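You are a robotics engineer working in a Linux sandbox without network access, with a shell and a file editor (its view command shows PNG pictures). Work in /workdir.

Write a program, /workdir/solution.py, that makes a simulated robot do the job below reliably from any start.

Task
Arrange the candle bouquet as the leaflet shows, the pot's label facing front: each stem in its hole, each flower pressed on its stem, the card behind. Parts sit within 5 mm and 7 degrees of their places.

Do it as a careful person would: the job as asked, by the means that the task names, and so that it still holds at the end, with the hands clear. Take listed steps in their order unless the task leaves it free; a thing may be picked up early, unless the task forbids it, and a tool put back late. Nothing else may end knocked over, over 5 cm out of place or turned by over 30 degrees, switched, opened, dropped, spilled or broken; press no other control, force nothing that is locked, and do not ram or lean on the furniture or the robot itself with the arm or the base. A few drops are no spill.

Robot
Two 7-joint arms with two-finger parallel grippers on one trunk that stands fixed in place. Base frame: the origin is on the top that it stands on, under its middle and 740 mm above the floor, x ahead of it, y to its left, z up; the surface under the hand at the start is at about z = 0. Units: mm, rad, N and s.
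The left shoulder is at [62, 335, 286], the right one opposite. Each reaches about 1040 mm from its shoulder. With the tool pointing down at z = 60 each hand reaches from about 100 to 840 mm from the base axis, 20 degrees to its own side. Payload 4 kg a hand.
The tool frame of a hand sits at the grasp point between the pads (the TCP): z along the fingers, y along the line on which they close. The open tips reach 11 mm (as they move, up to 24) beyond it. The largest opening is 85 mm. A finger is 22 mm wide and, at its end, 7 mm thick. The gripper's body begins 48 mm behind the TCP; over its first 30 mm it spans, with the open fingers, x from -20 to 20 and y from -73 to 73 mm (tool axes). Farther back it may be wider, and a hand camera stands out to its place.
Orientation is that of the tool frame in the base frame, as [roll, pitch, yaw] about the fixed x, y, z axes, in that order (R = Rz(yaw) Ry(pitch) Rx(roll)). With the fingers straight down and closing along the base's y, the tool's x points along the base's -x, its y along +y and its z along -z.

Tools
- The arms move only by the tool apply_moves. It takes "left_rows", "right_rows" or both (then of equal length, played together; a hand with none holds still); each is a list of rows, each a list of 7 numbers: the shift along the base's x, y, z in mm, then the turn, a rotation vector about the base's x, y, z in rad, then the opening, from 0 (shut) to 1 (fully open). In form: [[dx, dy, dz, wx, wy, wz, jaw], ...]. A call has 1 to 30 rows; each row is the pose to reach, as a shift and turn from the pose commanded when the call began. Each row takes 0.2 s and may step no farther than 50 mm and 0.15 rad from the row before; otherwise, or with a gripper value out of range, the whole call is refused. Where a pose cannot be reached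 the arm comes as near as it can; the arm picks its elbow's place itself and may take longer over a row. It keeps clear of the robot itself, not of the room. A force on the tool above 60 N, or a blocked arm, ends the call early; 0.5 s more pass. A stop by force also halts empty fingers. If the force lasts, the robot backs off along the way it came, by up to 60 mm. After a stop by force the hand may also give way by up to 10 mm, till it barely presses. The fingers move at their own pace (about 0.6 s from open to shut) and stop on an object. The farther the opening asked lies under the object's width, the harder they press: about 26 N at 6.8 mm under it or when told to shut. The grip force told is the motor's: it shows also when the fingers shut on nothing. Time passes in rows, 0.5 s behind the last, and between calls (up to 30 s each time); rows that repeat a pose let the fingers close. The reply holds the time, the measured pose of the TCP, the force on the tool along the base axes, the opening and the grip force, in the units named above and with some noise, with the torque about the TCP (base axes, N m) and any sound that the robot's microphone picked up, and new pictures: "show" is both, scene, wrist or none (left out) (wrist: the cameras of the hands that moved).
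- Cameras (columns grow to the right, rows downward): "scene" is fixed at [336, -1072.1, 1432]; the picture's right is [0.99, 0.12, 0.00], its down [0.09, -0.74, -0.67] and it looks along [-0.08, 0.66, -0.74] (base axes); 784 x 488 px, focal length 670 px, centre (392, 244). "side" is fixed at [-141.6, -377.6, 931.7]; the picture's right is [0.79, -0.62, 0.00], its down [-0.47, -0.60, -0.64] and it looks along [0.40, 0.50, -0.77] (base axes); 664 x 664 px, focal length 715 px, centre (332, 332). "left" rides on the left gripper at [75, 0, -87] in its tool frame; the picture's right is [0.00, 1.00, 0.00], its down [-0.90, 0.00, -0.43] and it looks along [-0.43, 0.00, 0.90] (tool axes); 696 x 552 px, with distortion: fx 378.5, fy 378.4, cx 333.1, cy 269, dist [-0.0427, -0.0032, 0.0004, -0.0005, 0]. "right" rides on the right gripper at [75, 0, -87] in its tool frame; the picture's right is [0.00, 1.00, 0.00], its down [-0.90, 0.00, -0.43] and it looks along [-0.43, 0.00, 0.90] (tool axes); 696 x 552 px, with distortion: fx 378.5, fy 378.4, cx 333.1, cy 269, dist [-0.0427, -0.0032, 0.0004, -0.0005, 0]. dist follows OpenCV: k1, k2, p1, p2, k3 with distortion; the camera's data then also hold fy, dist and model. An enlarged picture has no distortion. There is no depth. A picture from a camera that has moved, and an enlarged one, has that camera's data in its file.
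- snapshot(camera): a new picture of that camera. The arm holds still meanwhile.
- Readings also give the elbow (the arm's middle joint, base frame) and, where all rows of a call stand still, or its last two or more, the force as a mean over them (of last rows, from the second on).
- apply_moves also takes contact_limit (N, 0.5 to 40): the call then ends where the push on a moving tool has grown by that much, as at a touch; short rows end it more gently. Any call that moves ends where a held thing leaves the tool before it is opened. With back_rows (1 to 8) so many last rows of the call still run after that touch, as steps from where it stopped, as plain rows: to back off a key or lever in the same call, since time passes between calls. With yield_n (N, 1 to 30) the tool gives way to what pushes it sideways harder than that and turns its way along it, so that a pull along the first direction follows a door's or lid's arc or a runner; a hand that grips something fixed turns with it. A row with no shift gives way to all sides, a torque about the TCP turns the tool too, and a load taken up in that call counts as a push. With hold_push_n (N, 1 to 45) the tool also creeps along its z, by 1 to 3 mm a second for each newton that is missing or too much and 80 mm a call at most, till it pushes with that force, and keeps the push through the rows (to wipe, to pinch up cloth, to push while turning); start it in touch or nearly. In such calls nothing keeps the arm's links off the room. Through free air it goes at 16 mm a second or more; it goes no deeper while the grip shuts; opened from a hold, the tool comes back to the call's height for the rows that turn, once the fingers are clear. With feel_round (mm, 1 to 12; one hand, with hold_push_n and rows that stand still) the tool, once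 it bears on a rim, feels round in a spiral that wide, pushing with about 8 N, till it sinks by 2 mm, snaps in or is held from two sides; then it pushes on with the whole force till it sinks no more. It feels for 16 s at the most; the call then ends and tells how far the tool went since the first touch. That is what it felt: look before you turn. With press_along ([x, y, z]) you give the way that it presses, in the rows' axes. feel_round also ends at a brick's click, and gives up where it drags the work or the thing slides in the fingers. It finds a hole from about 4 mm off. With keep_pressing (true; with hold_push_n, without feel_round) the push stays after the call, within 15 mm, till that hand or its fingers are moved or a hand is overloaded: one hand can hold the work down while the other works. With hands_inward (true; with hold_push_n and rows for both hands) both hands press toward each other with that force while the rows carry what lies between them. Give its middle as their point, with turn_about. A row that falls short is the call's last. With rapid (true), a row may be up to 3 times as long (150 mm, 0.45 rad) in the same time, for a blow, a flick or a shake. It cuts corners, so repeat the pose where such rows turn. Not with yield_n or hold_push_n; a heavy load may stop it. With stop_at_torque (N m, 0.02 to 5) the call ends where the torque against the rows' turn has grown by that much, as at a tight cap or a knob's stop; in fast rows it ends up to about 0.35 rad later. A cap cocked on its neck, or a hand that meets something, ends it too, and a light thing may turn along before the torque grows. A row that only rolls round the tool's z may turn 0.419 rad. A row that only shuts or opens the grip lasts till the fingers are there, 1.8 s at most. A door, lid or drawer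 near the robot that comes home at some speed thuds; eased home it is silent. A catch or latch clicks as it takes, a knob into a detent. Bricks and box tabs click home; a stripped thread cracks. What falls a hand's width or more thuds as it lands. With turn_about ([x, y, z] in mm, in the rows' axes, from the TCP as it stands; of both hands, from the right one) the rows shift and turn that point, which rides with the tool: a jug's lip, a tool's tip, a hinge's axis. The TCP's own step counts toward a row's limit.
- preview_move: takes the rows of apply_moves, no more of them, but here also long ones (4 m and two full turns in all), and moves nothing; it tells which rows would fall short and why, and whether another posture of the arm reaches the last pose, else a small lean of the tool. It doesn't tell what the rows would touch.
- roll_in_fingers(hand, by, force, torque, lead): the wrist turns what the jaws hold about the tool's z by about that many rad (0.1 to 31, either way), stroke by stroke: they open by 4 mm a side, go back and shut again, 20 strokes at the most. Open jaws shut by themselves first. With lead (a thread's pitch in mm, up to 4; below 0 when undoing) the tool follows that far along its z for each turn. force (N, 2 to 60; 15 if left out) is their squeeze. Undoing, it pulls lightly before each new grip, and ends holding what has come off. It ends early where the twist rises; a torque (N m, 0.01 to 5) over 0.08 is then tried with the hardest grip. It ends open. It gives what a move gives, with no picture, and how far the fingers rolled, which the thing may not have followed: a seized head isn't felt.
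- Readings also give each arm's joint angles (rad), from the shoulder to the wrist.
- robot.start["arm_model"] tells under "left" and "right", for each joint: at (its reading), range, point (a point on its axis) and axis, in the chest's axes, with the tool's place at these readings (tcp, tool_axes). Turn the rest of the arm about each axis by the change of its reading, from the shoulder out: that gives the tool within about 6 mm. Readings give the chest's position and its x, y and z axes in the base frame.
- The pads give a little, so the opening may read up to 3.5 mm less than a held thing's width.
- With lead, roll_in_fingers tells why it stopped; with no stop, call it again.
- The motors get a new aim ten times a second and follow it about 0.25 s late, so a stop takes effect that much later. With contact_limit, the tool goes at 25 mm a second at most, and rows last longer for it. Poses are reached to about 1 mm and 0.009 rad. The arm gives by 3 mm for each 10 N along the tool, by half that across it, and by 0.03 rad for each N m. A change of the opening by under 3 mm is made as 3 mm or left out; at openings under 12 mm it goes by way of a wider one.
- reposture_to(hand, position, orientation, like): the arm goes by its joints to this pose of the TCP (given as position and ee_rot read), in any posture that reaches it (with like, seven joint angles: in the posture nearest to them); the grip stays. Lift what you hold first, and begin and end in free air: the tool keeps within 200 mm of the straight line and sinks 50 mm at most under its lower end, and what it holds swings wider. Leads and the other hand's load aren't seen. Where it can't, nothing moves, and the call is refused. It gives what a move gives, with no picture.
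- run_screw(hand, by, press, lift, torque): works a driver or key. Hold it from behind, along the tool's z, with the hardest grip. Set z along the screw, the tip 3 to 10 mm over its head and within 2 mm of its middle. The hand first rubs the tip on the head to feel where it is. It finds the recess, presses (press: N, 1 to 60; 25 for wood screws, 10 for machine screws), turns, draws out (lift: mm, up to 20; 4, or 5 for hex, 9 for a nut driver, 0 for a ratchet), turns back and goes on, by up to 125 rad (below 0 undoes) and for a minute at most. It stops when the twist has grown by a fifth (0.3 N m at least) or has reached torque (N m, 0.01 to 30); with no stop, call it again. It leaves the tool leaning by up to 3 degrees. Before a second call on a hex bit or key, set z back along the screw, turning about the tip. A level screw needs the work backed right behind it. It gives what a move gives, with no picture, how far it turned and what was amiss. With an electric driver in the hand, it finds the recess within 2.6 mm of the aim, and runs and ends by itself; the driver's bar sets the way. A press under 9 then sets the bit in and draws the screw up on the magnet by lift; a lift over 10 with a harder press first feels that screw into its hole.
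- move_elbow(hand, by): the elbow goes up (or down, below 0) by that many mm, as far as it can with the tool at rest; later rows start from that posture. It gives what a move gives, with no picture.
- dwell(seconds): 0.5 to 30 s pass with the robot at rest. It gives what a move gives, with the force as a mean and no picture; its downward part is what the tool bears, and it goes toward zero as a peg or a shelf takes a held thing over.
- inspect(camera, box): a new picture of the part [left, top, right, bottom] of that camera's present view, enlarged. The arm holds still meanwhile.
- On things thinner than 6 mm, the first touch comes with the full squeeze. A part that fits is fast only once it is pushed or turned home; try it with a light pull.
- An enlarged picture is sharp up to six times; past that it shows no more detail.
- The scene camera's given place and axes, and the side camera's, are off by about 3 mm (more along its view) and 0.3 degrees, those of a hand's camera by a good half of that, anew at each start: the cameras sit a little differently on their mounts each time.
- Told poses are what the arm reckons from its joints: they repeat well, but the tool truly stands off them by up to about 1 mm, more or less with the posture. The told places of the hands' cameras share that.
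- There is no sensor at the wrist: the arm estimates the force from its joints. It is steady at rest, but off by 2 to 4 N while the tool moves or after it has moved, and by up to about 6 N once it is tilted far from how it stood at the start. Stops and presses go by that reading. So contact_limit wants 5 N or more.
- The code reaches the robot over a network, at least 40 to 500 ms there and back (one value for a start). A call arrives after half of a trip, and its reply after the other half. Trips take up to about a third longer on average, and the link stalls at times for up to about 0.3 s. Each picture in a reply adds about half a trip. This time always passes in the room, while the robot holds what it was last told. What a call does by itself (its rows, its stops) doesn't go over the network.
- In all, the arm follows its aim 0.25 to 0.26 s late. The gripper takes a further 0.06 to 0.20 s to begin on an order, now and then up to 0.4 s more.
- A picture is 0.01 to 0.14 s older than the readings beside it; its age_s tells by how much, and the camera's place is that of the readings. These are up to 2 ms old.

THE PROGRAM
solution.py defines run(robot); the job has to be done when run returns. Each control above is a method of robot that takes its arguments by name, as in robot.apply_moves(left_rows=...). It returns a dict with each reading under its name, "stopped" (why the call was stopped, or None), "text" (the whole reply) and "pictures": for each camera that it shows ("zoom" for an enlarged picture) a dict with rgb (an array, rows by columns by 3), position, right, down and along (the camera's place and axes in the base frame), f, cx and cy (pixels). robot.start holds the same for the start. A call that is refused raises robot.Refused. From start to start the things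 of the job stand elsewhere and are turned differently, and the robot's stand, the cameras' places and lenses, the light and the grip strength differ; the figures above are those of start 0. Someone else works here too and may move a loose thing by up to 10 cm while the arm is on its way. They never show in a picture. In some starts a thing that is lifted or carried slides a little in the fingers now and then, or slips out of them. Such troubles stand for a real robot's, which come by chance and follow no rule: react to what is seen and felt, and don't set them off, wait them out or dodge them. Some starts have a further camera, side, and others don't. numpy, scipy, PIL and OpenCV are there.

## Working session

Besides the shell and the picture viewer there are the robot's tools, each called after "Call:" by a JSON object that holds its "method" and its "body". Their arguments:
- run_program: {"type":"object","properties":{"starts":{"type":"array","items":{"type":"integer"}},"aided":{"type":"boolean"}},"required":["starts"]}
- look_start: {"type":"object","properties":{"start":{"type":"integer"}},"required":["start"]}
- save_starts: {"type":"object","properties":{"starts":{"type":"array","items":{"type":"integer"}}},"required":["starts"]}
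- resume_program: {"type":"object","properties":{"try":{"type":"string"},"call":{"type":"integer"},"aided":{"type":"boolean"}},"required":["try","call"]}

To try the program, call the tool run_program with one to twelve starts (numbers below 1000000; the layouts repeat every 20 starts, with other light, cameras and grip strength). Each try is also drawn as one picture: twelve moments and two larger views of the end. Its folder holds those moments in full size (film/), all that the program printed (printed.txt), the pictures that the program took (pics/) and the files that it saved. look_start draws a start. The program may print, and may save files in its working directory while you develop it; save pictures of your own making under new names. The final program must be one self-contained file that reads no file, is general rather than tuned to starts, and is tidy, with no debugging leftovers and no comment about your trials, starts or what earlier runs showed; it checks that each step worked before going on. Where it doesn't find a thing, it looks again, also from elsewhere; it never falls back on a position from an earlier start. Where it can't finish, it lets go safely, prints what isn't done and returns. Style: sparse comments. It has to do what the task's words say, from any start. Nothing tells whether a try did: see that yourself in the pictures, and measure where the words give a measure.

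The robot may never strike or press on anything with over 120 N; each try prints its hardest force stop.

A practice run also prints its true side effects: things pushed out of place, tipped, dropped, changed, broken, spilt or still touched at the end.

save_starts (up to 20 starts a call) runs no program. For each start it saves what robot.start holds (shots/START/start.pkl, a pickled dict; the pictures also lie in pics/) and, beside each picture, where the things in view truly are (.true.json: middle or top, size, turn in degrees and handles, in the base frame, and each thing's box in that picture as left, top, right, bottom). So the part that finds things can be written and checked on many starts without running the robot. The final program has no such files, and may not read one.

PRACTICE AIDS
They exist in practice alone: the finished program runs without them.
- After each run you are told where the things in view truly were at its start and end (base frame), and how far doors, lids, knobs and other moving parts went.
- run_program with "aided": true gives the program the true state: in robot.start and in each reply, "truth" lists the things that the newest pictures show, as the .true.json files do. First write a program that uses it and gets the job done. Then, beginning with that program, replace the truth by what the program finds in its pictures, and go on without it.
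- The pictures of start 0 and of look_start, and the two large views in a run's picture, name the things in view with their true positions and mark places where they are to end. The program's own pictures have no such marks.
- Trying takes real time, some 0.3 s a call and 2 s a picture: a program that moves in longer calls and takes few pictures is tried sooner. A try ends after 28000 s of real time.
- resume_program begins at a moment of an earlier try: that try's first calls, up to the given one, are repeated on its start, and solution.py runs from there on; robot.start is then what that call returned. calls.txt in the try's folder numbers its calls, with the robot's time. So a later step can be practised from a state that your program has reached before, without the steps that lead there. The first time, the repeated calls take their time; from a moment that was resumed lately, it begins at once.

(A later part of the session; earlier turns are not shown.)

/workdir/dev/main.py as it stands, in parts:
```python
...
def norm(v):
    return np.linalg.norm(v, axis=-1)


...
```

Call:
{"method": "run_program", "body": {"starts": [80,81,82,83,84,85,86,87,88,89], "aided": false}}

```text
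start 80: the program ran to its end; ended at 934 s after 412 calls; force stops 0; side effects: none; picture: runs/048_start80/film.png
truly, at the start (base frame, mm): long stem middle [438.0, 220.0, 78.0], turned -90.0 degrees; medium stem middle [339.0, 221.0, 63.0], turned -90.0 degrees; medium stem middle [389.0, 221.0, 63.0], turned -90.0 degrees; short stem middle [240.0, 220.0, 48.0], turned -90.0 degrees; short stem middle [190.0, 220.0, 48.0], turned -90.0 degrees; short stem middle [290.0, 220.0, 48.0], turned -90.0 degrees; card pick middle [317.0, 328.0, 98.0], turned -90.0 degrees; wax rose middle [315.0, -270.0, 49.0], turned -90.0 degrees; wax tulip middle [410.0, -270.0, 51.0], turned -90.0 degrees; wax tulip middle [220.0, -175.0, 51.0], turned -90.0 degrees; wax daisy middle [220.0, -270.0, 45.0], turned -90.0 degrees; wax rose middle [410.0, -175.0, 49.0], turned -90.0 degrees; wax daisy middle [315.0, -175.0, 45.0], turned -90.0 degrees; bouquet leaflet middle [585.0, 30.0, 133.0], turned -90.0 degrees; flower pot middle [315.0, 30.0, 44.0], turned -90.0 degrees; pale work board middle [315.0, 30.0, 19.0], turned -90.0 degrees
truly, at the end (base frame, mm): long stem middle [316.0, 29.0, 103.0], turned -88.0 degrees; medium stem middle [342.0, 78.0, 88.0], turned 162.0 degrees; medium stem middle [344.0, -19.0, 88.0], turned -105.0 degrees; short stem middle [259.0, 30.0, 73.0], turned -84.0 degrees; short stem middle [288.0, -19.0, 73.0], turned -89.0 degrees; short stem middle [288.0, 78.0, 73.0], turned -90.0 degrees; card pick middle [372.0, 28.0, 123.0], turned -90.0 degrees; wax rose middle [318.0, 28.0, 182.0], turned -90.0 degrees; wax tulip middle [345.0, -19.0, 154.0], turned -94.0 degrees; wax tulip middle [339.0, 79.0, 154.0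], turned -98.0 degrees; wax daisy middle [289.0, -19.0, 118.0], turned -151.0 degrees; wax rose middle [258.0, 32.0, 122.0], turned -88.0 degrees; wax daisy middle [288.0, 79.0, 118.0], turned -89.0 degrees
medium stem at hole 1: it slipped out of the fingers
medium stem at hole 1: it does not go in
The bouquet is arranged.

start 81: the program ran to its end; ended at 619 s after 318 calls; force stops 0; side effects: none; picture: runs/048_start81/film.png
truly, at the start (base frame, mm): long stem middle [438.0, 120.0, 78.0], turned -90.0 degrees; medium stem middle [339.0, 121.0, 63.0], turned -90.0 degrees; medium stem middle [389.0, 121.0, 63.0], turned -90.0 degrees; short stem middle [240.0, 120.0, 48.0], turned -90.0 degrees; short stem middle [190.0, 120.0, 48.0], turned -90.0 degrees; short stem middle [290.0, 120.0, 48.0], turned -90.0 degrees; card pick middle [317.0, 228.0, 98.0], turned -90.0 degrees; wax rose middle [315.0, -370.0, 49.0], turned -90.0 degrees; wax tulip middle [410.0, -370.0, 51.0], turned -90.0 degrees; wax tulip middle [220.0, -275.0, 51.0], turned -90.0 degrees; wax daisy middle [220.0, -370.0, 45.0], turned -90.0 degrees; wax rose middle [410.0, -275.0, 49.0], turned -90.0 degrees; wax daisy middle [315.0, -275.0, 45.0], turned -90.0 degrees; bouquet leaflet middle [585.0, -102.0, 133.0], turned -90.0 degrees; flower pot middle [315.0, -70.0, 44.0], turned -90.0 degrees; pale work board middle [315.0, -70.0, 19.0], turned -90.0 degrees
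truly, at the end (base frame, mm): long stem middle [316.0, -71.0, 103.0], turned -90.0 degrees; medium stem middle [342.0, -21.0, 88.0], turned -85.0 degrees; medium stem middle [342.0, -119.0, 88.0], turned -68.0 degrees; short stem middle [259.0, -71.0, 73.0], turned -107.0 degrees; short stem middle [287.0, -119.0, 73.0], turned -102.0 degrees; short stem middle [288.0, -22.0, 73.0], turned -107.0 degrees; card pick middle [373.0, -70.0, 123.0], turned -90.0 degrees; wax rose middle [317.0, -72.0, 182.0], turned -90.0 degrees; wax tulip middle [340.0, -119.0, 154.0], turned -99.0 degrees; wax tulip middle [340.0, -22.0, 154.0], turned -83.0 degrees; wax daisy middle [287.0, -120.0, 118.0], turned -90.0 degrees; wax rose middle [259.0, -72.0, 122.0], turned -93.0 degrees; wax daisy middle [289.0, -22.0, 118.0], turned -90.0 degrees
The bouquet is arranged.

start 82: the program ran to its end; ended at 669 s after 352 calls; force stops 0; side effects: none; picture: runs/048_start82/film.png
truly, at the start (base frame, mm): long stem middle [488.0, 220.0, 78.0], turned -90.0 degrees; medium stem middle [389.0, 221.0, 63.0], turned -90.0 degrees; medium stem middle [439.0, 221.0, 63.0], turned -90.0 degrees; short stem middle [290.0, 220.0, 48.0], turned -90.0 degrees; short stem middle [240.0, 220.0, 48.0], turned -90.0 degrees; short stem middle [340.0, 220.0, 48.0], turned -90.0 degrees; card pick middle [367.0, 329.0, 98.0], turned -90.0 degrees; wax rose middle [365.0, -270.0, 49.0], turned -90.0 degrees; wax tulip middle [460.0, -270.0, 51.0], turned -90.0 degrees; wax tulip middle [270.0, -175.0, 51.0], turned -90.0 degrees; wax daisy middle [270.0, -270.0, 45.0], turned -90.0 degrees; wax rose middle [460.0, -175.0, 49.0], turned -90.0 degrees; wax daisy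 middle [365.0, -175.0, 45.0], turned -90.0 degrees; flower pot middle [365.0, 30.0, 44.0], turned -90.0 degrees; pale work board middle [365.0, 30.0, 19.0], turned -90.0 degrees; bouquet leaflet middle [635.0, 30.0, 133.0], turned -90.0 degrees
truly, at the end (base frame, mm): long stem middle [364.0, 29.0, 103.0], turned -99.0 degrees; medium stem middle [393.0, 79.0, 88.0], turned -85.0 degrees; medium stem middle [393.0, -17.0, 88.0], turned -106.0 degrees; short stem middle [308.0, 30.0, 73.0], turned -90.0 degrees; short stem middle [337.0, -19.0, 73.0], turned -104.0 degrees; short stem middle [338.0, 78.0, 73.0], turned -88.0 degrees; card pick middle [423.0, 29.0, 123.0], turned -90.0 degrees; wax rose middle [363.0, 28.0, 182.0], turned -98.0 degrees; wax tulip middle [393.0, -15.0, 154.0], turned -92.0 degrees; wax tulip middle [394.0, 81.0, 154.0], turned -94.0 degrees; wax daisy middle [337.0, -20.0, 118.0], turned -90.0 degrees; wax rose middle [307.0, 30.0, 122.0], turned -90.0 degrees; wax daisy middle [339.0, 78.0, 118.0], turned -89.0 degrees
The bouquet is arranged.

start 83: the program ran to its end; ended at 616 s after 325 calls; force stops 0; side effects: none; picture: runs/048_start83/film.png
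truly, at the start (base frame, mm): long stem middle [438.0, 170.0, 78.0], turned -90.0 degrees; medium stem middle [339.0, 171.0, 63.0], turned -90.0 degrees; medium stem middle [389.0, 171.0, 63.0], turned -90.0 degrees; short stem middle [240.0, 170.0, 48.0], turned -90.0 degrees; short stem middle [190.0, 170.0, 48.0], turned -90.0 degrees; short stem middle [290.0, 170.0, 48.0], turned -90.0 degrees; card pick middle [317.0, 279.0, 98.0], turned -90.0 degrees; wax rose middle [315.0, -320.0, 49.0], turned -90.0 degrees; wax tulip middle [410.0, -320.0, 51.0], turned -90.0 degrees; wax tulip middle [220.0, -225.0, 51.0], turned -90.0 degrees; wax daisy middle [220.0, -320.0, 45.0], turned -90.0 degrees; wax rose middle [410.0, -225.0, 49.0], turned -90.0 degrees; wax daisy middle [315.0, -225.0, 45.0], turned -90.0 degrees; flower pot middle [315.0, -20.0, 44.0], turned -90.0 degrees; bouquet leaflet middle [592.0, -14.0, 133.0], turned -90.0 degrees; pale work board middle [315.0, -20.0, 19.0], turned -90.0 degrees
truly, at the end (base frame, mm): long stem middle [314.0, -21.0, 103.0], turned -85.0 degrees; medium stem middle [342.0, 29.0, 88.0], turned -105.0 degrees; medium stem middle [343.0, -69.0, 88.0], turned -105.0 degrees; short stem middle [258.0, -20.0, 73.0], turned -90.0 degrees; short stem middle [288.0, -68.0, 73.0], turned -86.0 degrees; short stem middle [287.0, 28.0, 73.0], turned -83.0 degrees; card pick middle [370.0, -20.0, 123.0], turned -90.0 degrees; wax rose middle [313.0, -22.0, 182.0], turned -93.0 degrees; wax tulip middle [342.0, -71.0, 154.0], turned -86.0 degrees; wax tulip middle [340.0, 30.0, 154.0], turned -96.0 degrees; wax daisy middle [289.0, -68.0, 118.0], turned -91.0 degrees; wax rose middle [256.0, -20.0, 122.0], turned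 -92.0 degrees; wax daisy middle [287.0, 27.0, 118.0], turned -89.0 degrees
The bouquet is arranged.

start 84: the program ran to its end; ended at 660 s after 354 calls; force stops 0; side effects: none; picture: runs/048_start84/film.png
truly, at the start (base frame, mm): long stem middle [438.0, 120.0, 78.0], turned -90.0 degrees; medium stem middle [339.0, 121.0, 63.0], turned -90.0 degrees; medium stem middle [389.0, 121.0, 63.0], turned -90.0 degrees; short stem middle [240.0, 120.0, 48.0], turned -90.0 degrees; short stem middle [190.0, 120.0, 48.0], turned -90.0 degrees; short stem middle [290.0, 120.0, 48.0], turned -90.0 degrees; card pick middle [317.0, 228.0, 98.0], turned -90.0 degrees; wax rose middle [315.0, -370.0, 49.0], turned -90.0 degrees; wax tulip middle [410.0, -370.0, 51.0], turned -90.0 degrees; wax tulip middle [220.0, -275.0, 51.0], turned -90.0 degrees; wax daisy middle [220.0, -370.0, 45.0], turned -90.0 degrees; wax rose middle [410.0, -275.0, 49.0], turned -90.0 degrees; wax daisy middle [315.0, -275.0, 45.0], turned -90.0 degrees; bouquet leaflet middle [587.0, -65.0, 133.0], turned -90.0 degrees; flower pot middle [315.0, -70.0, 44.0], turned -90.0 degrees; pale work board middle [315.0, -70.0, 19.0], turned -90.0 degrees
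truly, at the end (base frame, mm): long stem middle [314.0, -70.0, 103.0], turned -88.0 degrees; medium stem middle [342.0, -21.0, 88.0], turned -86.0 degrees; medium stem middle [342.0, -119.0, 88.0], turned -94.0 degrees; short stem middle [259.0, -71.0, 73.0], turned -91.0 degrees; short stem middle [287.0, -119.0, 73.0], turned -89.0 degrees; short stem middle [287.0, -21.0, 73.0], turned -106.0 degrees; card pick middle [374.0, -70.0, 123.0], turned -90.0 degrees; wax rose middle [312.0, -70.0, 182.0], turned -88.0 degrees; wax tulip middle [340.0, -119.0, 154.0], turned -88.0 degrees; wax tulip middle [340.0, -21.0, 154.0], turned -91.0 degrees; wax daisy middle [287.0, -120.0, 118.0], turned -90.0 degrees; wax rose middle [260.0, -72.0, 122.0], turned -93.0 degrees; wax daisy middle [287.0, -19.0, 118.0], turned -91.0 degrees
The bouquet is arranged.

start 85: the program ran to its end; ended at 713 s after 322 calls; force stops 0; side effects: none; picture: runs/048_start85/film.png
truly, at the start (base frame, mm): long stem middle [488.0, 120.0, 78.0], turned -90.0 degrees; medium stem middle [389.0, 121.0, 63.0], turned -90.0 degrees; medium stem middle [439.0, 121.0, 63.0], turned -90.0 degrees; short stem middle [290.0, 120.0, 48.0], turned -90.0 degrees; short stem middle [240.0, 120.0, 48.0], turned -90.0 degrees; short stem middle [340.0, 120.0, 48.0], turned -90.0 degrees; card pick middle [367.0, 229.0, 98.0], turned -90.0 degrees; wax rose middle [365.0, -370.0, 49.0], turned -90.0 degrees; wax tulip middle [460.0, -370.0, 51.0], turned -90.0 degrees; wax tulip middle [270.0, -275.0, 51.0], turned -90.0 degrees; wax daisy middle [270.0, -370.0, 45.0], turned -90.0 degrees; wax rose middle [460.0, -275.0, 49.0], turned -90.0 degrees; wax daisy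 middle [365.0, -275.0, 45.0], turned -90.0 degrees; flower pot middle [365.0, -70.0, 44.0], turned -90.0 degrees; pale work board middle [365.0, -70.0, 19.0], turned -90.0 degrees
truly, at the end (base frame, mm): long stem middle [364.0, -69.0, 103.0], turned -89.0 degrees; medium stem middle [392.0, -22.0, 88.0], turned -85.0 degrees; medium stem middle [393.0, -120.0, 88.0], turned -108.0 degrees; short stem middle [308.0, -70.0, 73.0], turned -90.0 degrees; short stem middle [337.0, -119.0, 73.0], turned -87.0 degrees; short stem middle [337.0, -21.0, 73.0], turned -108.0 degrees; card pick middle [423.0, -69.0, 123.0], turned -90.0 degrees; wax rose middle [362.0, -68.0, 182.0], turned -92.0 degrees; wax tulip middle [393.0, -122.0, 154.0], turned -103.0 degrees; wax tulip middle [390.0, -23.0, 154.0], turned -78.0 degrees; wax daisy middle [337.0, -120.0, 118.0], turned -90.0 degrees; wax rose middle [306.0, -70.0, 122.0], turned -90.0 degrees; wax daisy middle [337.0, -19.0, 118.0], turned -91.0 degrees
The bouquet is arranged.

start 86: the program ran to its end; ended at 724 s after 352 calls; force stops 0; side effects: none; picture: runs/048_start86/film.png
truly, at the start (base frame, mm): long stem middle [438.0, 120.0, 78.0], turned -90.0 degrees; medium stem middle [339.0, 121.0, 63.0], turned -90.0 degrees; medium stem middle [389.0, 121.0, 63.0], turned -90.0 degrees; short stem middle [240.0, 120.0, 48.0], turned -90.0 degrees; short stem middle [190.0, 120.0, 48.0], turned -90.0 degrees; short stem middle [290.0, 120.0, 48.0], turned -90.0 degrees; card pick middle [317.0, 228.0, 98.0], turned -90.0 degrees; wax rose middle [315.0, -370.0, 49.0], turned -90.0 degrees; wax tulip middle [410.0, -370.0, 51.0], turned -90.0 degrees; wax tulip middle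 [220.0, -275.0, 51.0], turned -90.0 degrees; wax daisy middle [220.0, -370.0, 45.0], turned -90.0 degrees; wax rose middle [410.0, -275.0, 49.0], turned -90.0 degrees; wax daisy middle [315.0, -275.0, 45.0], turned -90.0 degrees; bouquet leaflet middle [589.0, -53.0, 133.0], turned -91.0 degrees; flower pot middle [315.0, -70.0, 44.0], turned -90.0 degrees; pale work board middle [315.0, -70.0, 19.0], turned -90.0 degrees
truly, at the end (base frame, mm): long stem middle [316.0, -70.0, 103.0], turned -96.0 degrees; medium stem middle [342.0, -22.0, 88.0], turned -86.0 degrees; medium stem middle [342.0, -118.0, 88.0], turned -104.0 degrees; short stem middle [258.0, -70.0, 73.0], turned -79.0 degrees; short stem middle [287.0, -118.0, 73.0], turned -100.0 degrees; short stem middle [287.0, -22.0, 73.0], turned -92.0 degrees; card pick middle [370.0, -71.0, 123.0], turned -90.0 degrees; wax rose middle [318.0, -69.0, 182.0], turned -82.0 degrees; wax tulip middle [340.0, -117.0, 154.0], turned -98.0 degrees; wax tulip middle [340.0, -21.0, 154.0], turned -95.0 degrees; wax daisy middle [285.0, -118.0, 118.0], turned -92.0 degrees; wax rose middle [257.0, -70.0, 122.0], turned -90.0 degrees; wax daisy middle [289.0, -23.0, 118.0], turned -90.0 degrees
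The bouquet is arranged.

start 87: the program ran to its end; ended at 913 s after 412 calls; force stops 0; side effects: none; picture: runs/048_start87/film.png
truly, at the start (base frame, mm): long stem middle [488.0, 170.0, 78.0], turned -90.0 degrees; medium stem middle [389.0, 171.0, 63.0], turned -90.0 degrees; medium stem middle [439.0, 171.0, 63.0], turned -90.0 degrees; short stem middle [290.0, 170.0, 48.0], turned -90.0 degrees; short stem middle [240.0, 170.0, 48.0], turned -90.0 degrees; short stem middle [340.0, 170.0, 48.0], turned -90.0 degrees; card pick middle [367.0, 279.0, 98.0], turned -90.0 degrees; wax rose middle [365.0, -320.0, 49.0], turned -90.0 degrees; wax tulip middle [460.0, -320.0, 51.0], turned -90.0 degrees; wax tulip middle [270.0, -225.0, 51.0], turned -90.0 degrees; wax daisy middle [270.0, -320.0, 45.0], turned -90.0 degrees; wax rose middle [460.0, -225.0, 49.0], turned -90.0 degrees; wax daisy middle [365.0, -225.0, 45.0], turned -90.0 degrees; flower pot middle [365.0, -20.0, 44.0], turned -90.0 degrees; pale work board middle [365.0, -20.0, 19.0], turned -90.0 degrees; bouquet leaflet middle [635.0, -20.0, 133.0], turned -90.0 degrees
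truly, at the end (base frame, mm): long stem middle [363.0, -20.0, 103.0], turned -92.0 degrees; medium stem middle [392.0, 29.0, 88.0], turned -102.0 degrees; medium stem middle [392.0, -68.0, 88.0], turned -104.0 degrees; short stem middle [308.0, -20.0, 73.0], turned 57.0 degrees; short stem middle [336.0, -68.0, 73.0], turned -89.0 degrees; short stem middle [338.0, 29.0, 73.0], turned -89.0 degrees; card pick middle [421.0, -22.0, 123.0], turned -90.0 degrees; wax rose middle [361.0, -20.0, 182.0], turned -93.0 degrees; wax tulip middle [390.0, -66.0, 154.0], turned -77.0 degrees; wax tulip middle [390.0, 30.0, 154.0], turned -76.0 degrees; wax daisy middle [335.0, -69.0, 118.0], turned -87.0 degrees; wax rose middle [307.0, -20.0, 122.0], turned -98.0 degrees; wax daisy middle [339.0, 29.0, 118.0], turned -90.0 degrees
short stem at hole 3: it slipped out of the fingers
The bouquet is arranged.

start 88: the program ran to its end; ended at 648 s after 327 calls; force stops 0; side effects: none; picture: runs/048_start88/film.png
truly, at the start (base frame, mm): long stem middle [488.0, 20.0, 78.0], turned -90.0 degrees; medium stem middle [389.0, 21.0, 63.0], turned -90.0 degrees; medium stem middle [439.0, 21.0, 63.0], turned -90.0 degrees; short stem middle [290.0, 20.0, 48.0], turned -90.0 degrees; short stem middle [240.0, 20.0, 48.0], turned -90.0 degrees; short stem middle [340.0, 20.0, 48.0], turned -90.0 degrees; card pick middle [367.0, 128.0, 98.0], turned -90.0 degrees; wax rose middle [365.0, -470.0, 49.0], turned -90.0 degrees; wax tulip middle [460.0, -470.0, 51.0], turned -90.0 degrees; wax tulip middle [270.0, -375.0, 51.0], turned -90.0 degrees; wax daisy middle [270.0, -470.0, 45.0], turned -90.0 degrees; wax rose middle [460.0, -375.0,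 49.0], turned -90.0 degrees; wax daisy middle [365.0, -375.0, 45.0], turned -90.0 degrees; flower pot middle [365.0, -170.0, 44.0], turned -90.0 degrees; pale work board middle [365.0, -170.0, 19.0], turned -90.0 degrees; bouquet leaflet middle [635.0, -170.0, 133.0], turned -90.0 degrees
truly, at the end (base frame, mm): long stem middle [364.0, -169.0, 103.0], turned -90.0 degrees; medium stem middle [392.0, -122.0, 88.0], turned -78.0 degrees; medium stem middle [392.0, -219.0, 88.0], turned -84.0 degrees; short stem middle [310.0, -170.0, 73.0], turned -90.0 degrees; short stem middle [337.0, -219.0, 73.0], turned -91.0 degrees; short stem middle [337.0, -122.0, 73.0], turned -111.0 degrees; card pick middle [420.0, -172.0, 123.0], turned -89.0 degrees; wax rose middle [363.0, -167.0, 182.0], turned -89.0 degrees; wax tulip middle [390.0, -221.0, 154.0], turned -81.0 degrees; wax tulip middle [390.0, -124.0, 154.0], turned -86.0 degrees; wax daisy middle [338.0, -220.0, 118.0], turned -90.0 degrees; wax rose middle [311.0, -170.0, 122.0], turned -87.0 degrees; wax daisy middle [337.0, -124.0, 118.0], turned -89.0 degrees
The bouquet is arranged.

start 89: the program ran to its end; ended at 660 s after 328 calls; force stops 0; side effects: none; picture: runs/048_start89/film.png
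truly, at the start (base frame, mm): long stem middle [438.0, 70.0, 78.0], turned -90.0 degrees; medium stem middle [339.0, 71.0, 63.0], turned -90.0 degrees; medium stem middle [389.0, 71.0, 63.0], turned -90.0 degrees; short stem middle [240.0, 70.0, 48.0], turned -90.0 degrees; short stem middle [190.0, 70.0, 48.0], turned -90.0 degrees; short stem middle [290.0, 70.0, 48.0], turned -90.0 degrees; card pick middle [317.0, 178.0, 98.0], turned -90.0 degrees; wax rose middle [315.0, -420.0, 49.0], turned -90.0 degrees; wax tulip middle [410.0, -420.0, 51.0], turned -90.0 degrees; wax tulip middle [220.0, -325.0, 51.0], turned -90.0 degrees; wax daisy middle [220.0, -420.0, 45.0], turned -90.0 degrees; wax rose middle [410.0, -325.0, 49.0], turned -90.0 degrees; wax daisy middle [315.0, -325.0, 45.0], turned -90.0 degrees; bouquet leaflet middle [585.0, -120.0, 133.0], turned -90.0 degrees; flower pot middle [315.0, -120.0, 44.0], turned -90.0 degrees; pale work board middle [315.0, -120.0, 19.0], turned -90.0 degrees
truly, at the end (base frame, mm): long stem middle [316.0, -120.0, 103.0], turned -89.0 degrees; medium stem middle [343.0, -72.0, 88.0], turned -91.0 degrees; medium stem middle [342.0, -169.0, 88.0], turned -94.0 degrees; short stem middle [259.0, -121.0, 73.0], turned -87.0 degrees; short stem middle [286.0, -169.0, 73.0], turned -87.0 degrees; short stem middle [287.0, -72.0, 73.0], turned -87.0 degrees; card pick middle [369.0, -120.0, 123.0], turned -90.0 degrees; wax rose middle [318.0, -118.0, 182.0], turned -89.0 degrees; wax tulip middle [340.0, -169.0, 154.0], turned -88.0 degrees; wax tulip middle [343.0, -73.0, 154.0], turned -86.0 degrees; wax daisy middle [285.0, -169.0, 118.0], turned -90.0 degrees; wax rose middle [259.0, -122.0, 122.0],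 turned -89.0 degrees; wax daisy middle [289.0, -72.0, 118.0], turned -92.0 degrees
The bouquet is arranged.
```

```bash
cd /workdir && ls runs/048_start80 && ls runs/048_start80/film | head -20 && cat > dev/endcheck.py <<'EOF'
import numpy as np
ends = {
80: ((315,30), "316,29,103 342,78,88 344,-19,88 259,30,73 288,-19,73 288,78,73 372,28,123 318,28,182 345,-19,154 339,79,154 289,-19,118 258,32,122 288,79,118"),
81: ((315,-70), "316,-71,103 342,-21,88 342,-119,88 259,-71,73 287,-119,73 288,-22,73 373,-70,123 317,-72,182 340,-119,154 340,-22,154 287,-120,118 259,-72,122 289,-22,118"),
82: ((365,30), "364,29,103 393,79,88 393,-17,88 308,30,73 337,-19,73 338,78,73 423,29,123 363,28,182 393,-15,154 394,81,154 337,-20,118 307,30,122 339,78,118"),
83: ((315,-20), "314,-21,103 342,29,88 343,-69,88 258,-20,73 288,-68,73 287,28,73 370,-20,123 313,-22,182 342,-71,154 340,30,154 289,-68,118 256,-20,122 287,27,118"),
84: ((315,-70), "314,-70,103 342,-21,88 342,-119,88 259,-71,73 287,-119,73 287,-21,73 374,-70,123 312,-70,182 340,-119,154 340,-21,154 287,-120,118 260,-72,122 287,-19,118"),
85: ((365,-70), "364,-69,103 392,-22,88 393,-120,88 308,-70,73 337,-119,73 337,-21,73 423,-69,123 362,-68,182 393,-122,154 390,-23,154 337,-120,118 306,-70,122 337,-19,118"),
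86: ((315,-70), "316,-70,103 342,-22,88 342,-118,88 258,-70,73 287,-118,73 287,-22,73 370,-71,123 318,-69,182 340,-117,154 340,-21,154 285,-118,118 257,-70,122 289,-23,118"),
87: ((365,-20), "363,-20,103 392,29,88 392,-68,88 308,-20,73 336,-68,73 338,29,73 421,-22,123 361,-20,182 390,-66,154 390,30,154 335,-69,118 307,-20,122 339,29,118"),
88: ((365,-170), "364,-169,103 392,-122,88 392,-219,88 310,-170,73 337,-219,73 337,-122,73 420,-172,123 363,-167,182 390,-221,154 390,-124,154 338,-220,118 311,-170,122 337,-124,118"),
89: ((315,-120), "316,-120,103 343,-72,88 342,-169,88 259,-121,73 286,-169,73 287,-72,73 369,-120,123 318,-118,182 340,-169,154 343,-73,154 285,-169,118 259,-122,122 289,-72,118"),
}
want = np.array([(0,0,103),(28,48.5,88),(28,-48.5,88),(-56,0,73),(-28,48.5,73),(-28,-48.5,73),(56,0,123),(0,0,182),(28,48.5,154),(28,-48.5,154),(-28,48.5,118),(-28,-48.5,118),(-56,0,122)],float)
for s,(P,t) in ends.items():
    q = np.array([[float(v) for v in w.split(',')] for w in t.split()]) - [*P,0]
    d = np.linalg.norm(q[:,None]-want[None],axis=2)
    print(s, 'all places filled', len(set(d.argmin(1)))==13, 'worst %.1f'%d.min(1).max(), np.round(d.min(1),1))
EOF
python3 dev/endcheck.py; cat runs/048_start80/printed.txt; grep -n -i -E "thud|left the tool|stopped" runs/048_start8[07]/calls.txt | head -20
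```

```text
calls.txt
film
film.png
pics
printed.txt
solution.py
00_0s.png
01_26s.png
02_68s.png
03_95s.png
04_159s.png
05_202s.png
06_294s.png
07_364s.png
08_455s.png
09_609s.png
10_840s.png
11_934s.png
80 all places filled True worst 4.0 [1.4 1.1 1.1 0.  1.1 1.1 2.2 3.6 2.1 4.  2.1 2.2 1.1]
81 all places filled True worst 3.0 [1.4 1.1 1.1 1.  0.5 1.1 2.  2.8 3.  3.  1.5 2.  2.1]
82 all places filled True worst 3.5 [1.4 0.5 1.5 1.  0.5 1.1 2.2 2.8 3.5 2.7 1.5 2.  2.1]
83 all places filled True worst 3.4 [1.4 1.1 0.5 1.  1.1 0.5 1.  2.8 2.7 3.4 2.1 3.  1.5]
84 all places filled True worst 3.0 [1.  1.1 1.1 1.  0.5 0.5 3.  3.  3.  3.  1.5 2.2 2.5]
85 all places filled True worst 3.6 [1.4 1.1 1.5 1.  0.5 0.5 2.2 3.6 3.5 3.4 1.5 3.  2.5]
86 all places filled True worst 3.4 [1.  1.1 1.1 1.  0.5 0.5 1.4 3.2 3.4 3.  2.1 2.  2.5]
87 all places filled True worst 4.0 [2.  1.1 1.1 1.  1.1 1.1 2.  4.  3.9 3.4 2.1 2.  2.1]
88 all places filled True worst 3.9 [1.4 1.1 1.1 1.  0.5 0.5 2.2 3.6 3.9 3.9 1.8 2.  2.5]
89 all places filled True worst 3.6 [1.  0.5 1.1 1.  1.1 0.5 2.  3.6 3.  1.5 2.1 2.  2.1]
medium stem at hole 1: it slipped out of the fingers
medium stem at hole 1: it does not go in
The bouquet is arranged.
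```

View /workdir/runs/048_start80/film.png

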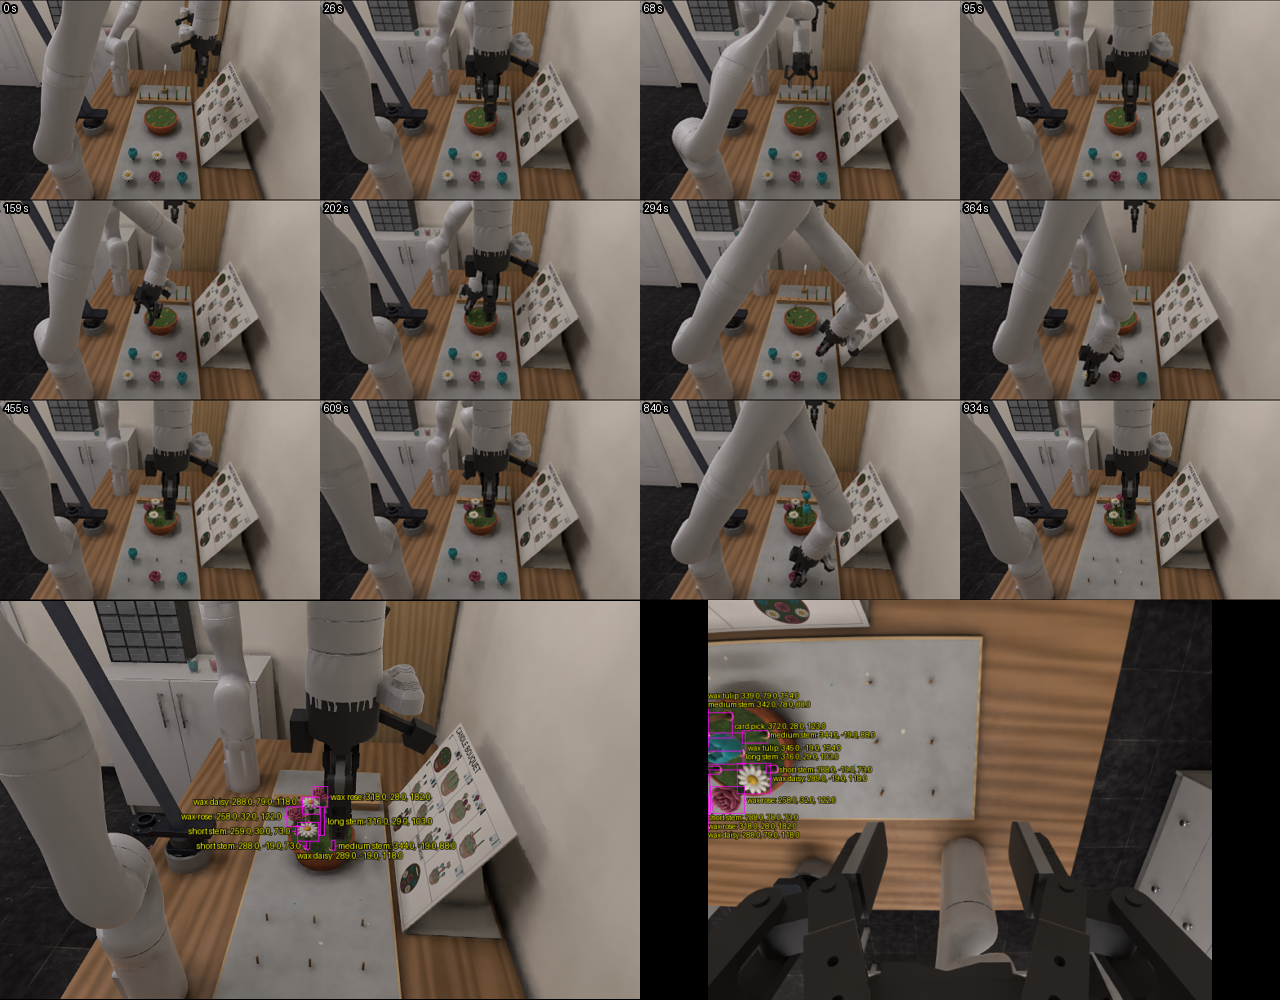

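View /workdir/runs/048_start87/film.png

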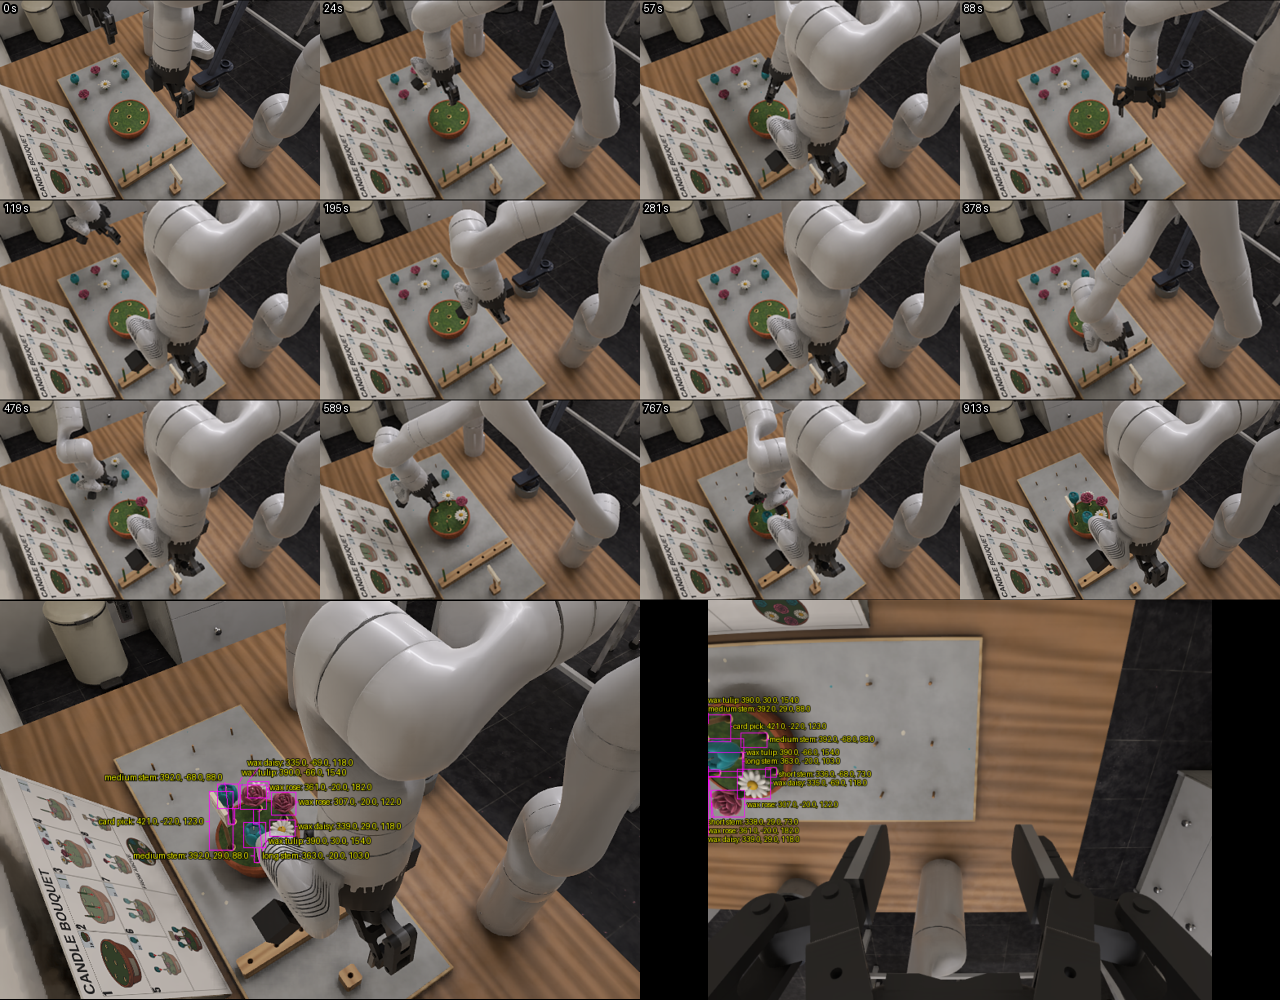

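```bash
cd /workdir && python3 - <<'EOF'
import glob
from PIL import Image, ImageDraw
tiles=[]
for s in range(80,90):
    f=sorted(glob.glob(f'runs/048_start{s}/pics/*.png'))
    print(s,len(f),f[-3:])
    tiles.append([(s,x) for x in f[-3:]])
W,H=330,262
m=Image.new('RGB',(W*6,H*5))
for i,t in enumerate(tiles):
    for j,(s,x) in enumerate(t):
        im=Image.open(x).convert('RGB').resize((W,H)); ImageDraw.Draw(im).text((4,4),str(s),fill='yellow')
        m.paste(im,(((i%2)*3+j)*W,(i//2)*H))
m.save('dev/final_views.png')
EOF
head -5 runs/048_start80/calls.txt; awk 'NR>=165 && NR<=290' runs/048_start80/calls.txt | cut -c1-110 | head -130
```

```text
80 109 ['runs/048_start80/pics/453_zoom.png', 'runs/048_start80/pics/456_zoom.png', 'runs/048_start80/pics/458_zoom.png']
81 85 ['runs/048_start81/pics/352_zoom.png', 'runs/048_start81/pics/355_zoom.png', 'runs/048_start81/pics/357_zoom.png']
82 88 ['runs/048_start82/pics/388_zoom.png', 'runs/048_start82/pics/392_zoom.png', 'runs/048_start82/pics/394_zoom.png']
83 86 ['runs/048_start83/pics/360_zoom.png', 'runs/048_start83/pics/363_zoom.png', 'runs/048_start83/pics/365_zoom.png']
84 86 ['runs/048_start84/pics/387_zoom.png', 'runs/048_start84/pics/391_zoom.png', 'runs/048_start84/pics/394_zoom.png']
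85 85 ['runs/048_start85/pics/357_zoom.png', 'runs/048_start85/pics/360_zoom.png', 'runs/048_start85/pics/364_zoom.png']
86 89 ['runs/048_start86/pics/389_zoom.png', 'runs/048_start86/pics/392_zoom.png', 'runs/048_start86/pics/394_zoom.png']
87 104 ['runs/048_start87/pics/451_zoom.png', 'runs/048_start87/pics/455_zoom.png', 'runs/048_start87/pics/457_zoom.png']
88 85 ['runs/048_start88/pics/361_zoom.png', 'runs/048_start88/pics/364_zoom.png', 'runs/048_start88/pics/366_zoom.png']
89 85 ['runs/048_start89/pics/364_zoom.png', 'runs/048_start89/pics/367_zoom.png', 'runs/048_start89/pics/369_zoom.png']
1 5.3 s apply_moves
2 7.2 s apply_moves
3 12.7 s apply_moves
4 14.5 s apply_moves
5 14.9 s snapshot
165 380.5 s apply_moves
166 382.8 s apply_moves
167 383.9 s apply_moves
168 385.6 s apply_moves
169 386.9 s apply_moves
170 388.0 s apply_moves
171 389.9 s apply_moves
172 391.6 s apply_moves
173 391.9 s inspect
174 396.0 s apply_moves
175 399.2 s apply_moves
176 399.5 s inspect
177 401.0 s apply_moves
178 403.4 s apply_moves
179 406.2 s apply_moves
180 407.8 s apply_moves
181 409.1 s apply_moves
182 410.6 s apply_moves
183 412.2 s apply_moves
184 414.2 s apply_moves
185 417.3 s apply_moves
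186 419.6 s apply_moves
187 420.0 s snapshot
188 422.6 s apply_moves
189 424.5 s apply_moves
190 424.8 s snapshot
191 428.5 s apply_moves
192 430.8 s apply_moves
193 432.9 s apply_moves
194 433.3 s inspect
195 438.6 s apply_moves
196 439.9 s apply_moves
197 440.3 s inspect
198 445.7 s apply_moves
199 449.6 s apply_moves
200 449.9 s inspect
201 455.0 s apply_moves
202 456.3 s apply_moves
203 458.4 s apply_moves
204 460.3 s apply_moves
205 460.6 s inspect
206 465.9 s apply_moves
207 468.0 s apply_moves
208 468.3 s inspect
209 473.9 s apply_moves
210 478.1 s apply_moves
211 478.4 s inspect
212 499.8 s apply_moves
213 503.3 s apply_moves
214 503.7 s inspect
215 509.9 s apply_moves
216 510.3 s inspect
217 515.8 s apply_moves
218 519.9 s apply_moves
219 520.3 s inspect
220 524.2 s apply_moves
221 524.5 s inspect
222 544.0 s apply_moves
223 551.2 s apply_moves
224 552.4 s apply_moves
225 552.7 s inspect
226 555.0 s apply_moves
227 557.6 s apply_moves
228 559.5 s apply_moves
229 561.2 s apply_moves
230 563.2 s apply_moves
231 568.2 s apply_moves
232 572.0 s apply_moves
233 572.3 s inspect
234 578.0 s apply_moves
235 579.8 s apply_moves
236 580.9 s apply_moves
237 584.0 s apply_moves
238 585.9 s apply_moves
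239 587.6 s apply_moves
240 589.5 s apply_moves
241 591.1 s apply_moves
242 595.8 s apply_moves
243 600.4 s apply_moves
244 600.8 s inspect
245 601.6 s inspect
246 603.2 s apply_moves
247 604.3 s apply_moves
248 607.0 s apply_moves
249 608.7 s apply_moves
250 609.9 s apply_moves
251 610.2 s inspect
252 611.1 s inspect
253 612.7 s apply_moves
254 615.1 s apply_moves
255 616.8 s apply_moves
256 617.9 s apply_moves
257 618.3 s inspect
258 619.1 s inspect
259 620.7 s apply_moves
260 623.2 s apply_moves
261 624.9 s apply_moves
262 626.0 s apply_moves
263 626.4 s inspect
264 627.2 s inspect
265 628.8 s apply_moves
266 631.2 s apply_moves
267 633.9 s apply_moves
268 639.1 s apply_moves
269 640.4 s apply_moves
270 643.1 s apply_moves
271 643.5 s snapshot
272 646.1 s apply_moves
273 646.5 s snapshot
274 649.8 s apply_moves
275 652.3 s apply_moves
276 655.1 s apply_moves
277 655.5 s inspect
278 656.2 s inspect
279 657.9 s apply_moves
280 662.8 s apply_moves
281 665.1 s apply_moves
282 666.8 s apply_moves
283 667.3 s inspect
284 670.4 s apply_moves
285 670.7 s inspect
286 673.0 s apply_moves
287 675.4 s apply_moves
288 677.3 s apply_moves
289 679.0 s apply_moves
290 680.7 s apply_moves
```

View /workdir/dev/final_views.png

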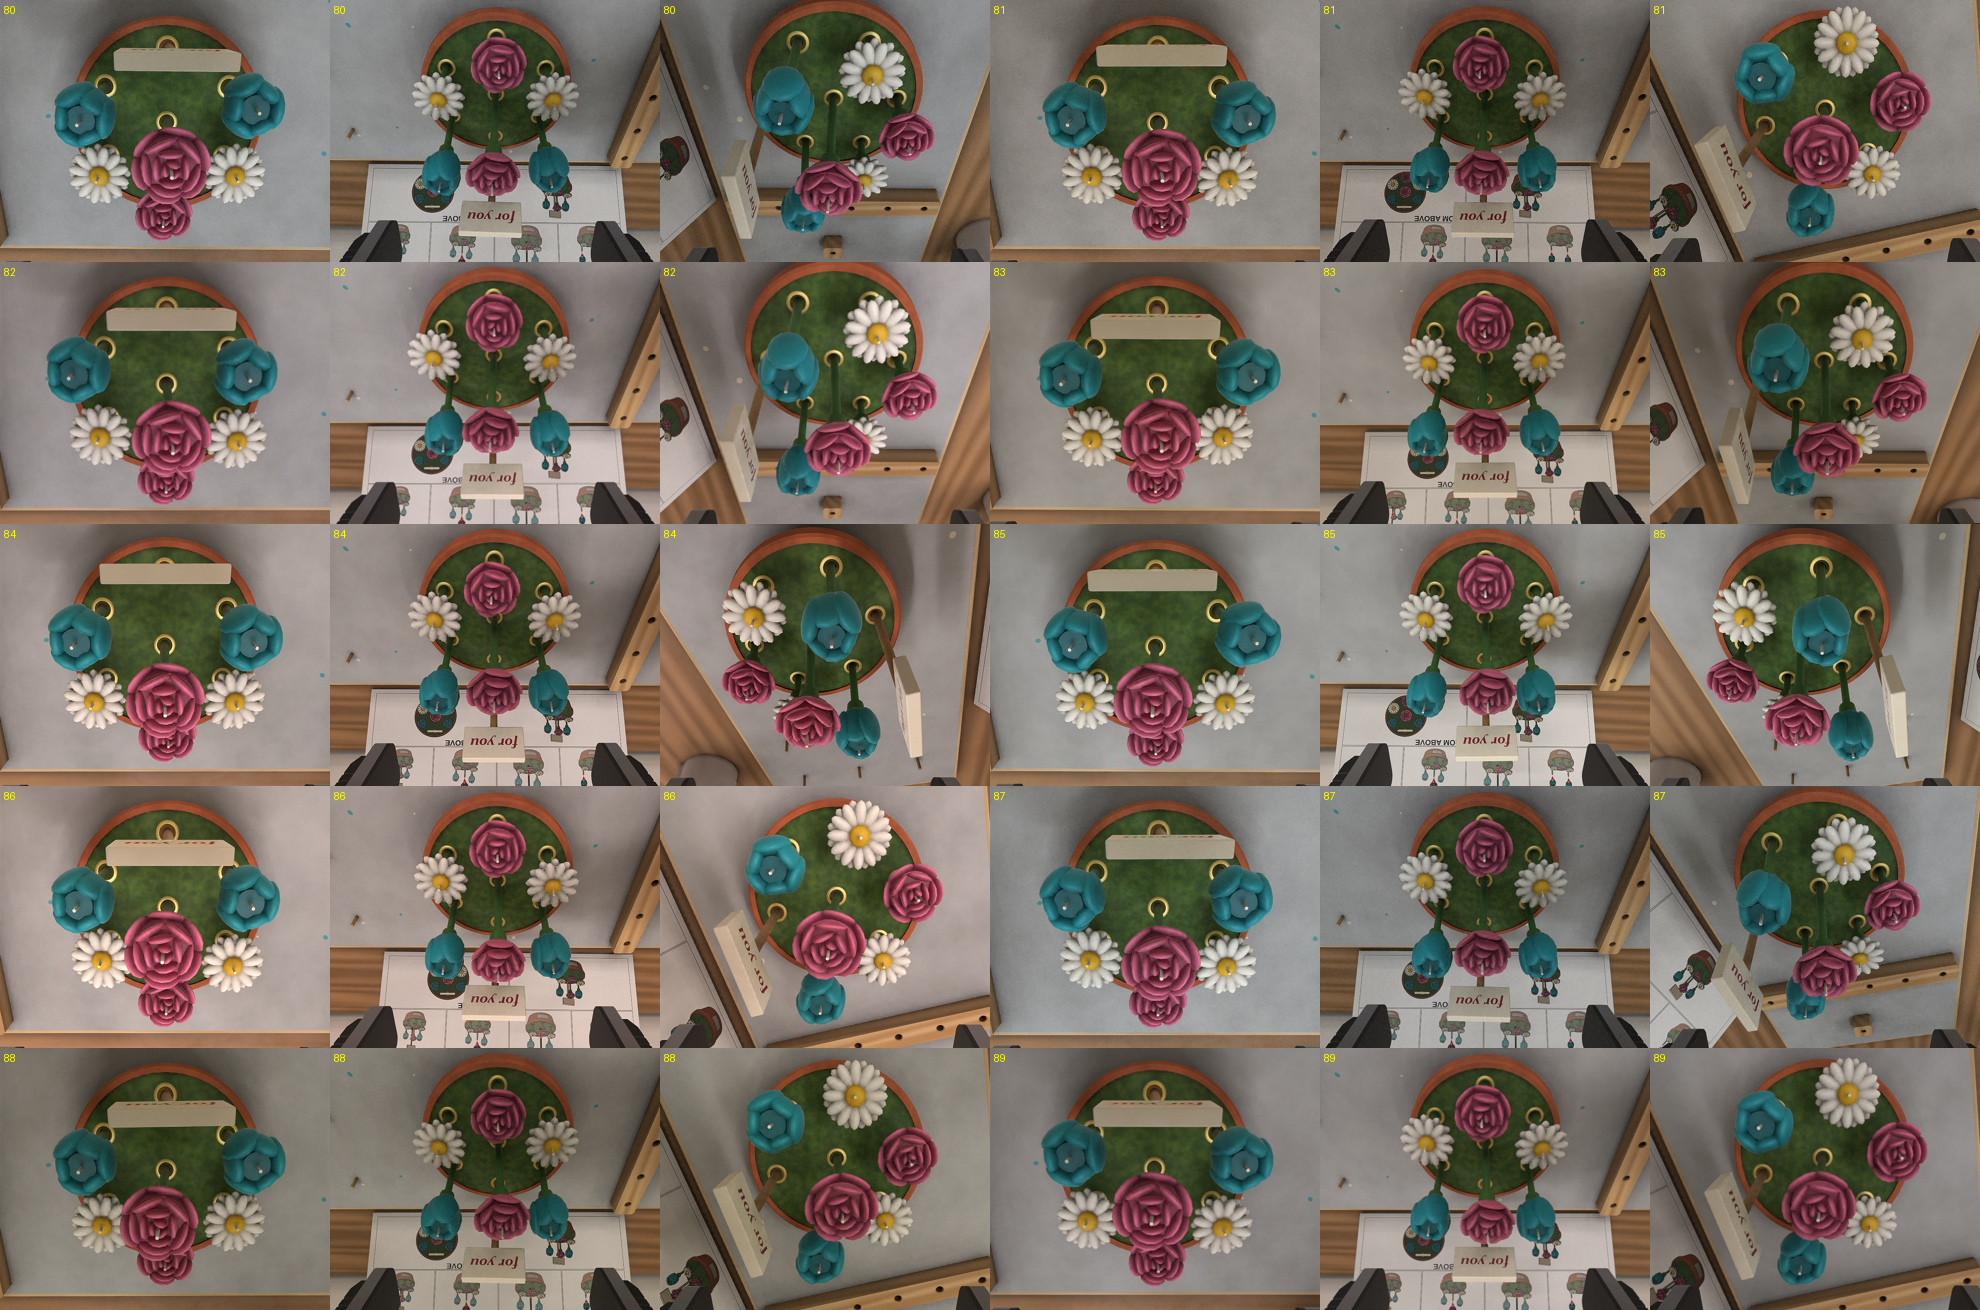

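```bash
cd /workdir && python3 - <<'EOF'
import glob,os
from PIL import Image, ImageDraw
def sheet(files,out,cols,W=300,H=238):
    m=Image.new('RGB',(W*cols,H*((len(files)+cols-1)//cols)))
    for i,x in enumerate(files):
        im=Image.open(x).convert('RGB').resize((W,H)); ImageDraw.Draw(im).text((4,4),x.split('/')[1][4:]+' '+os.path.basename(x),fill='yellow')
        m.paste(im,((i%cols)*W,(i//cols)*H))
    m.save(out)
f=sorted(glob.glob('runs/048_start80/pics/*.png'))
sel=[x for x in f if 205<=int(os.path.basename(x)[:3])<=325]
print(len(sel),[os.path.basename(x) for x in sel])
sheet(sel[-30:],'dev/slip80.png',6)
g=sorted(glob.glob('runs/048_start87/pics/*.png'))
print([os.path.basename(x) for x in g[:48]])
lab=[]
for s in range(80,90):
    z=[x for x in sorted(glob.glob(f'runs/048_start{s}/pics/*_zoom.png'))]
    lab.append(z[14])
sheet(lab+[x for x in g if 'zoom' in x][16:36],'dev/label_slip87.png',6)
EOF
```

```text
29 ['206_zoom.png', '209_zoom.png', '221_left.png', '224_right.png', '229_zoom.png', '232_zoom.png', '235_zoom.png', '241_zoom.png', '244_zoom.png', '247_zoom.png', '251_zoom.png', '253_zoom.png', '256_zoom.png', '258_zoom.png', '263_zoom.png', '271_zoom.png', '283_zoom.png', '284_zoom.png', '291_zoom.png', '292_zoom.png', '297_zoom.png', '298_zoom.png', '303_zoom.png', '304_zoom.png', '312_left.png', '314_right.png', '318_zoom.png', '319_zoom.png', '324_zoom.png']
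['000_left.png', '000_right.png', '000_scene.png', '000_side.png', '007_left.png', '008_right.png', '011_left.png', '015_zoom.png', '019_zoom.png', '022_zoom.png', '026_zoom.png', '027_right.png', '031_zoom.png', '035_zoom.png', '039_zoom.png', '043_zoom.png', '047_zoom.png', '051_zoom.png', '055_zoom.png', '059_zoom.png', '063_zoom.png', '067_zoom.png', '071_zoom.png', '072_zoom.png', '078_zoom.png', '088_left.png', '090_right.png', '095_zoom.png', '099_zoom.png', '102_zoom.png', '106_zoom.png', '109_zoom.png', '113_zoom.png', '117_zoom.png', '119_zoom.png', '123_zoom.png', '126_zoom.png', '129_zoom.png', '136_zoom.png', '137_zoom.png', '144_zoom.png', '146_zoom.png', '154_zoom.png', '155_zoom.png', '160_zoom.png', '163_zoom.png', '171_zoom.png', '172_zoom.png']
```

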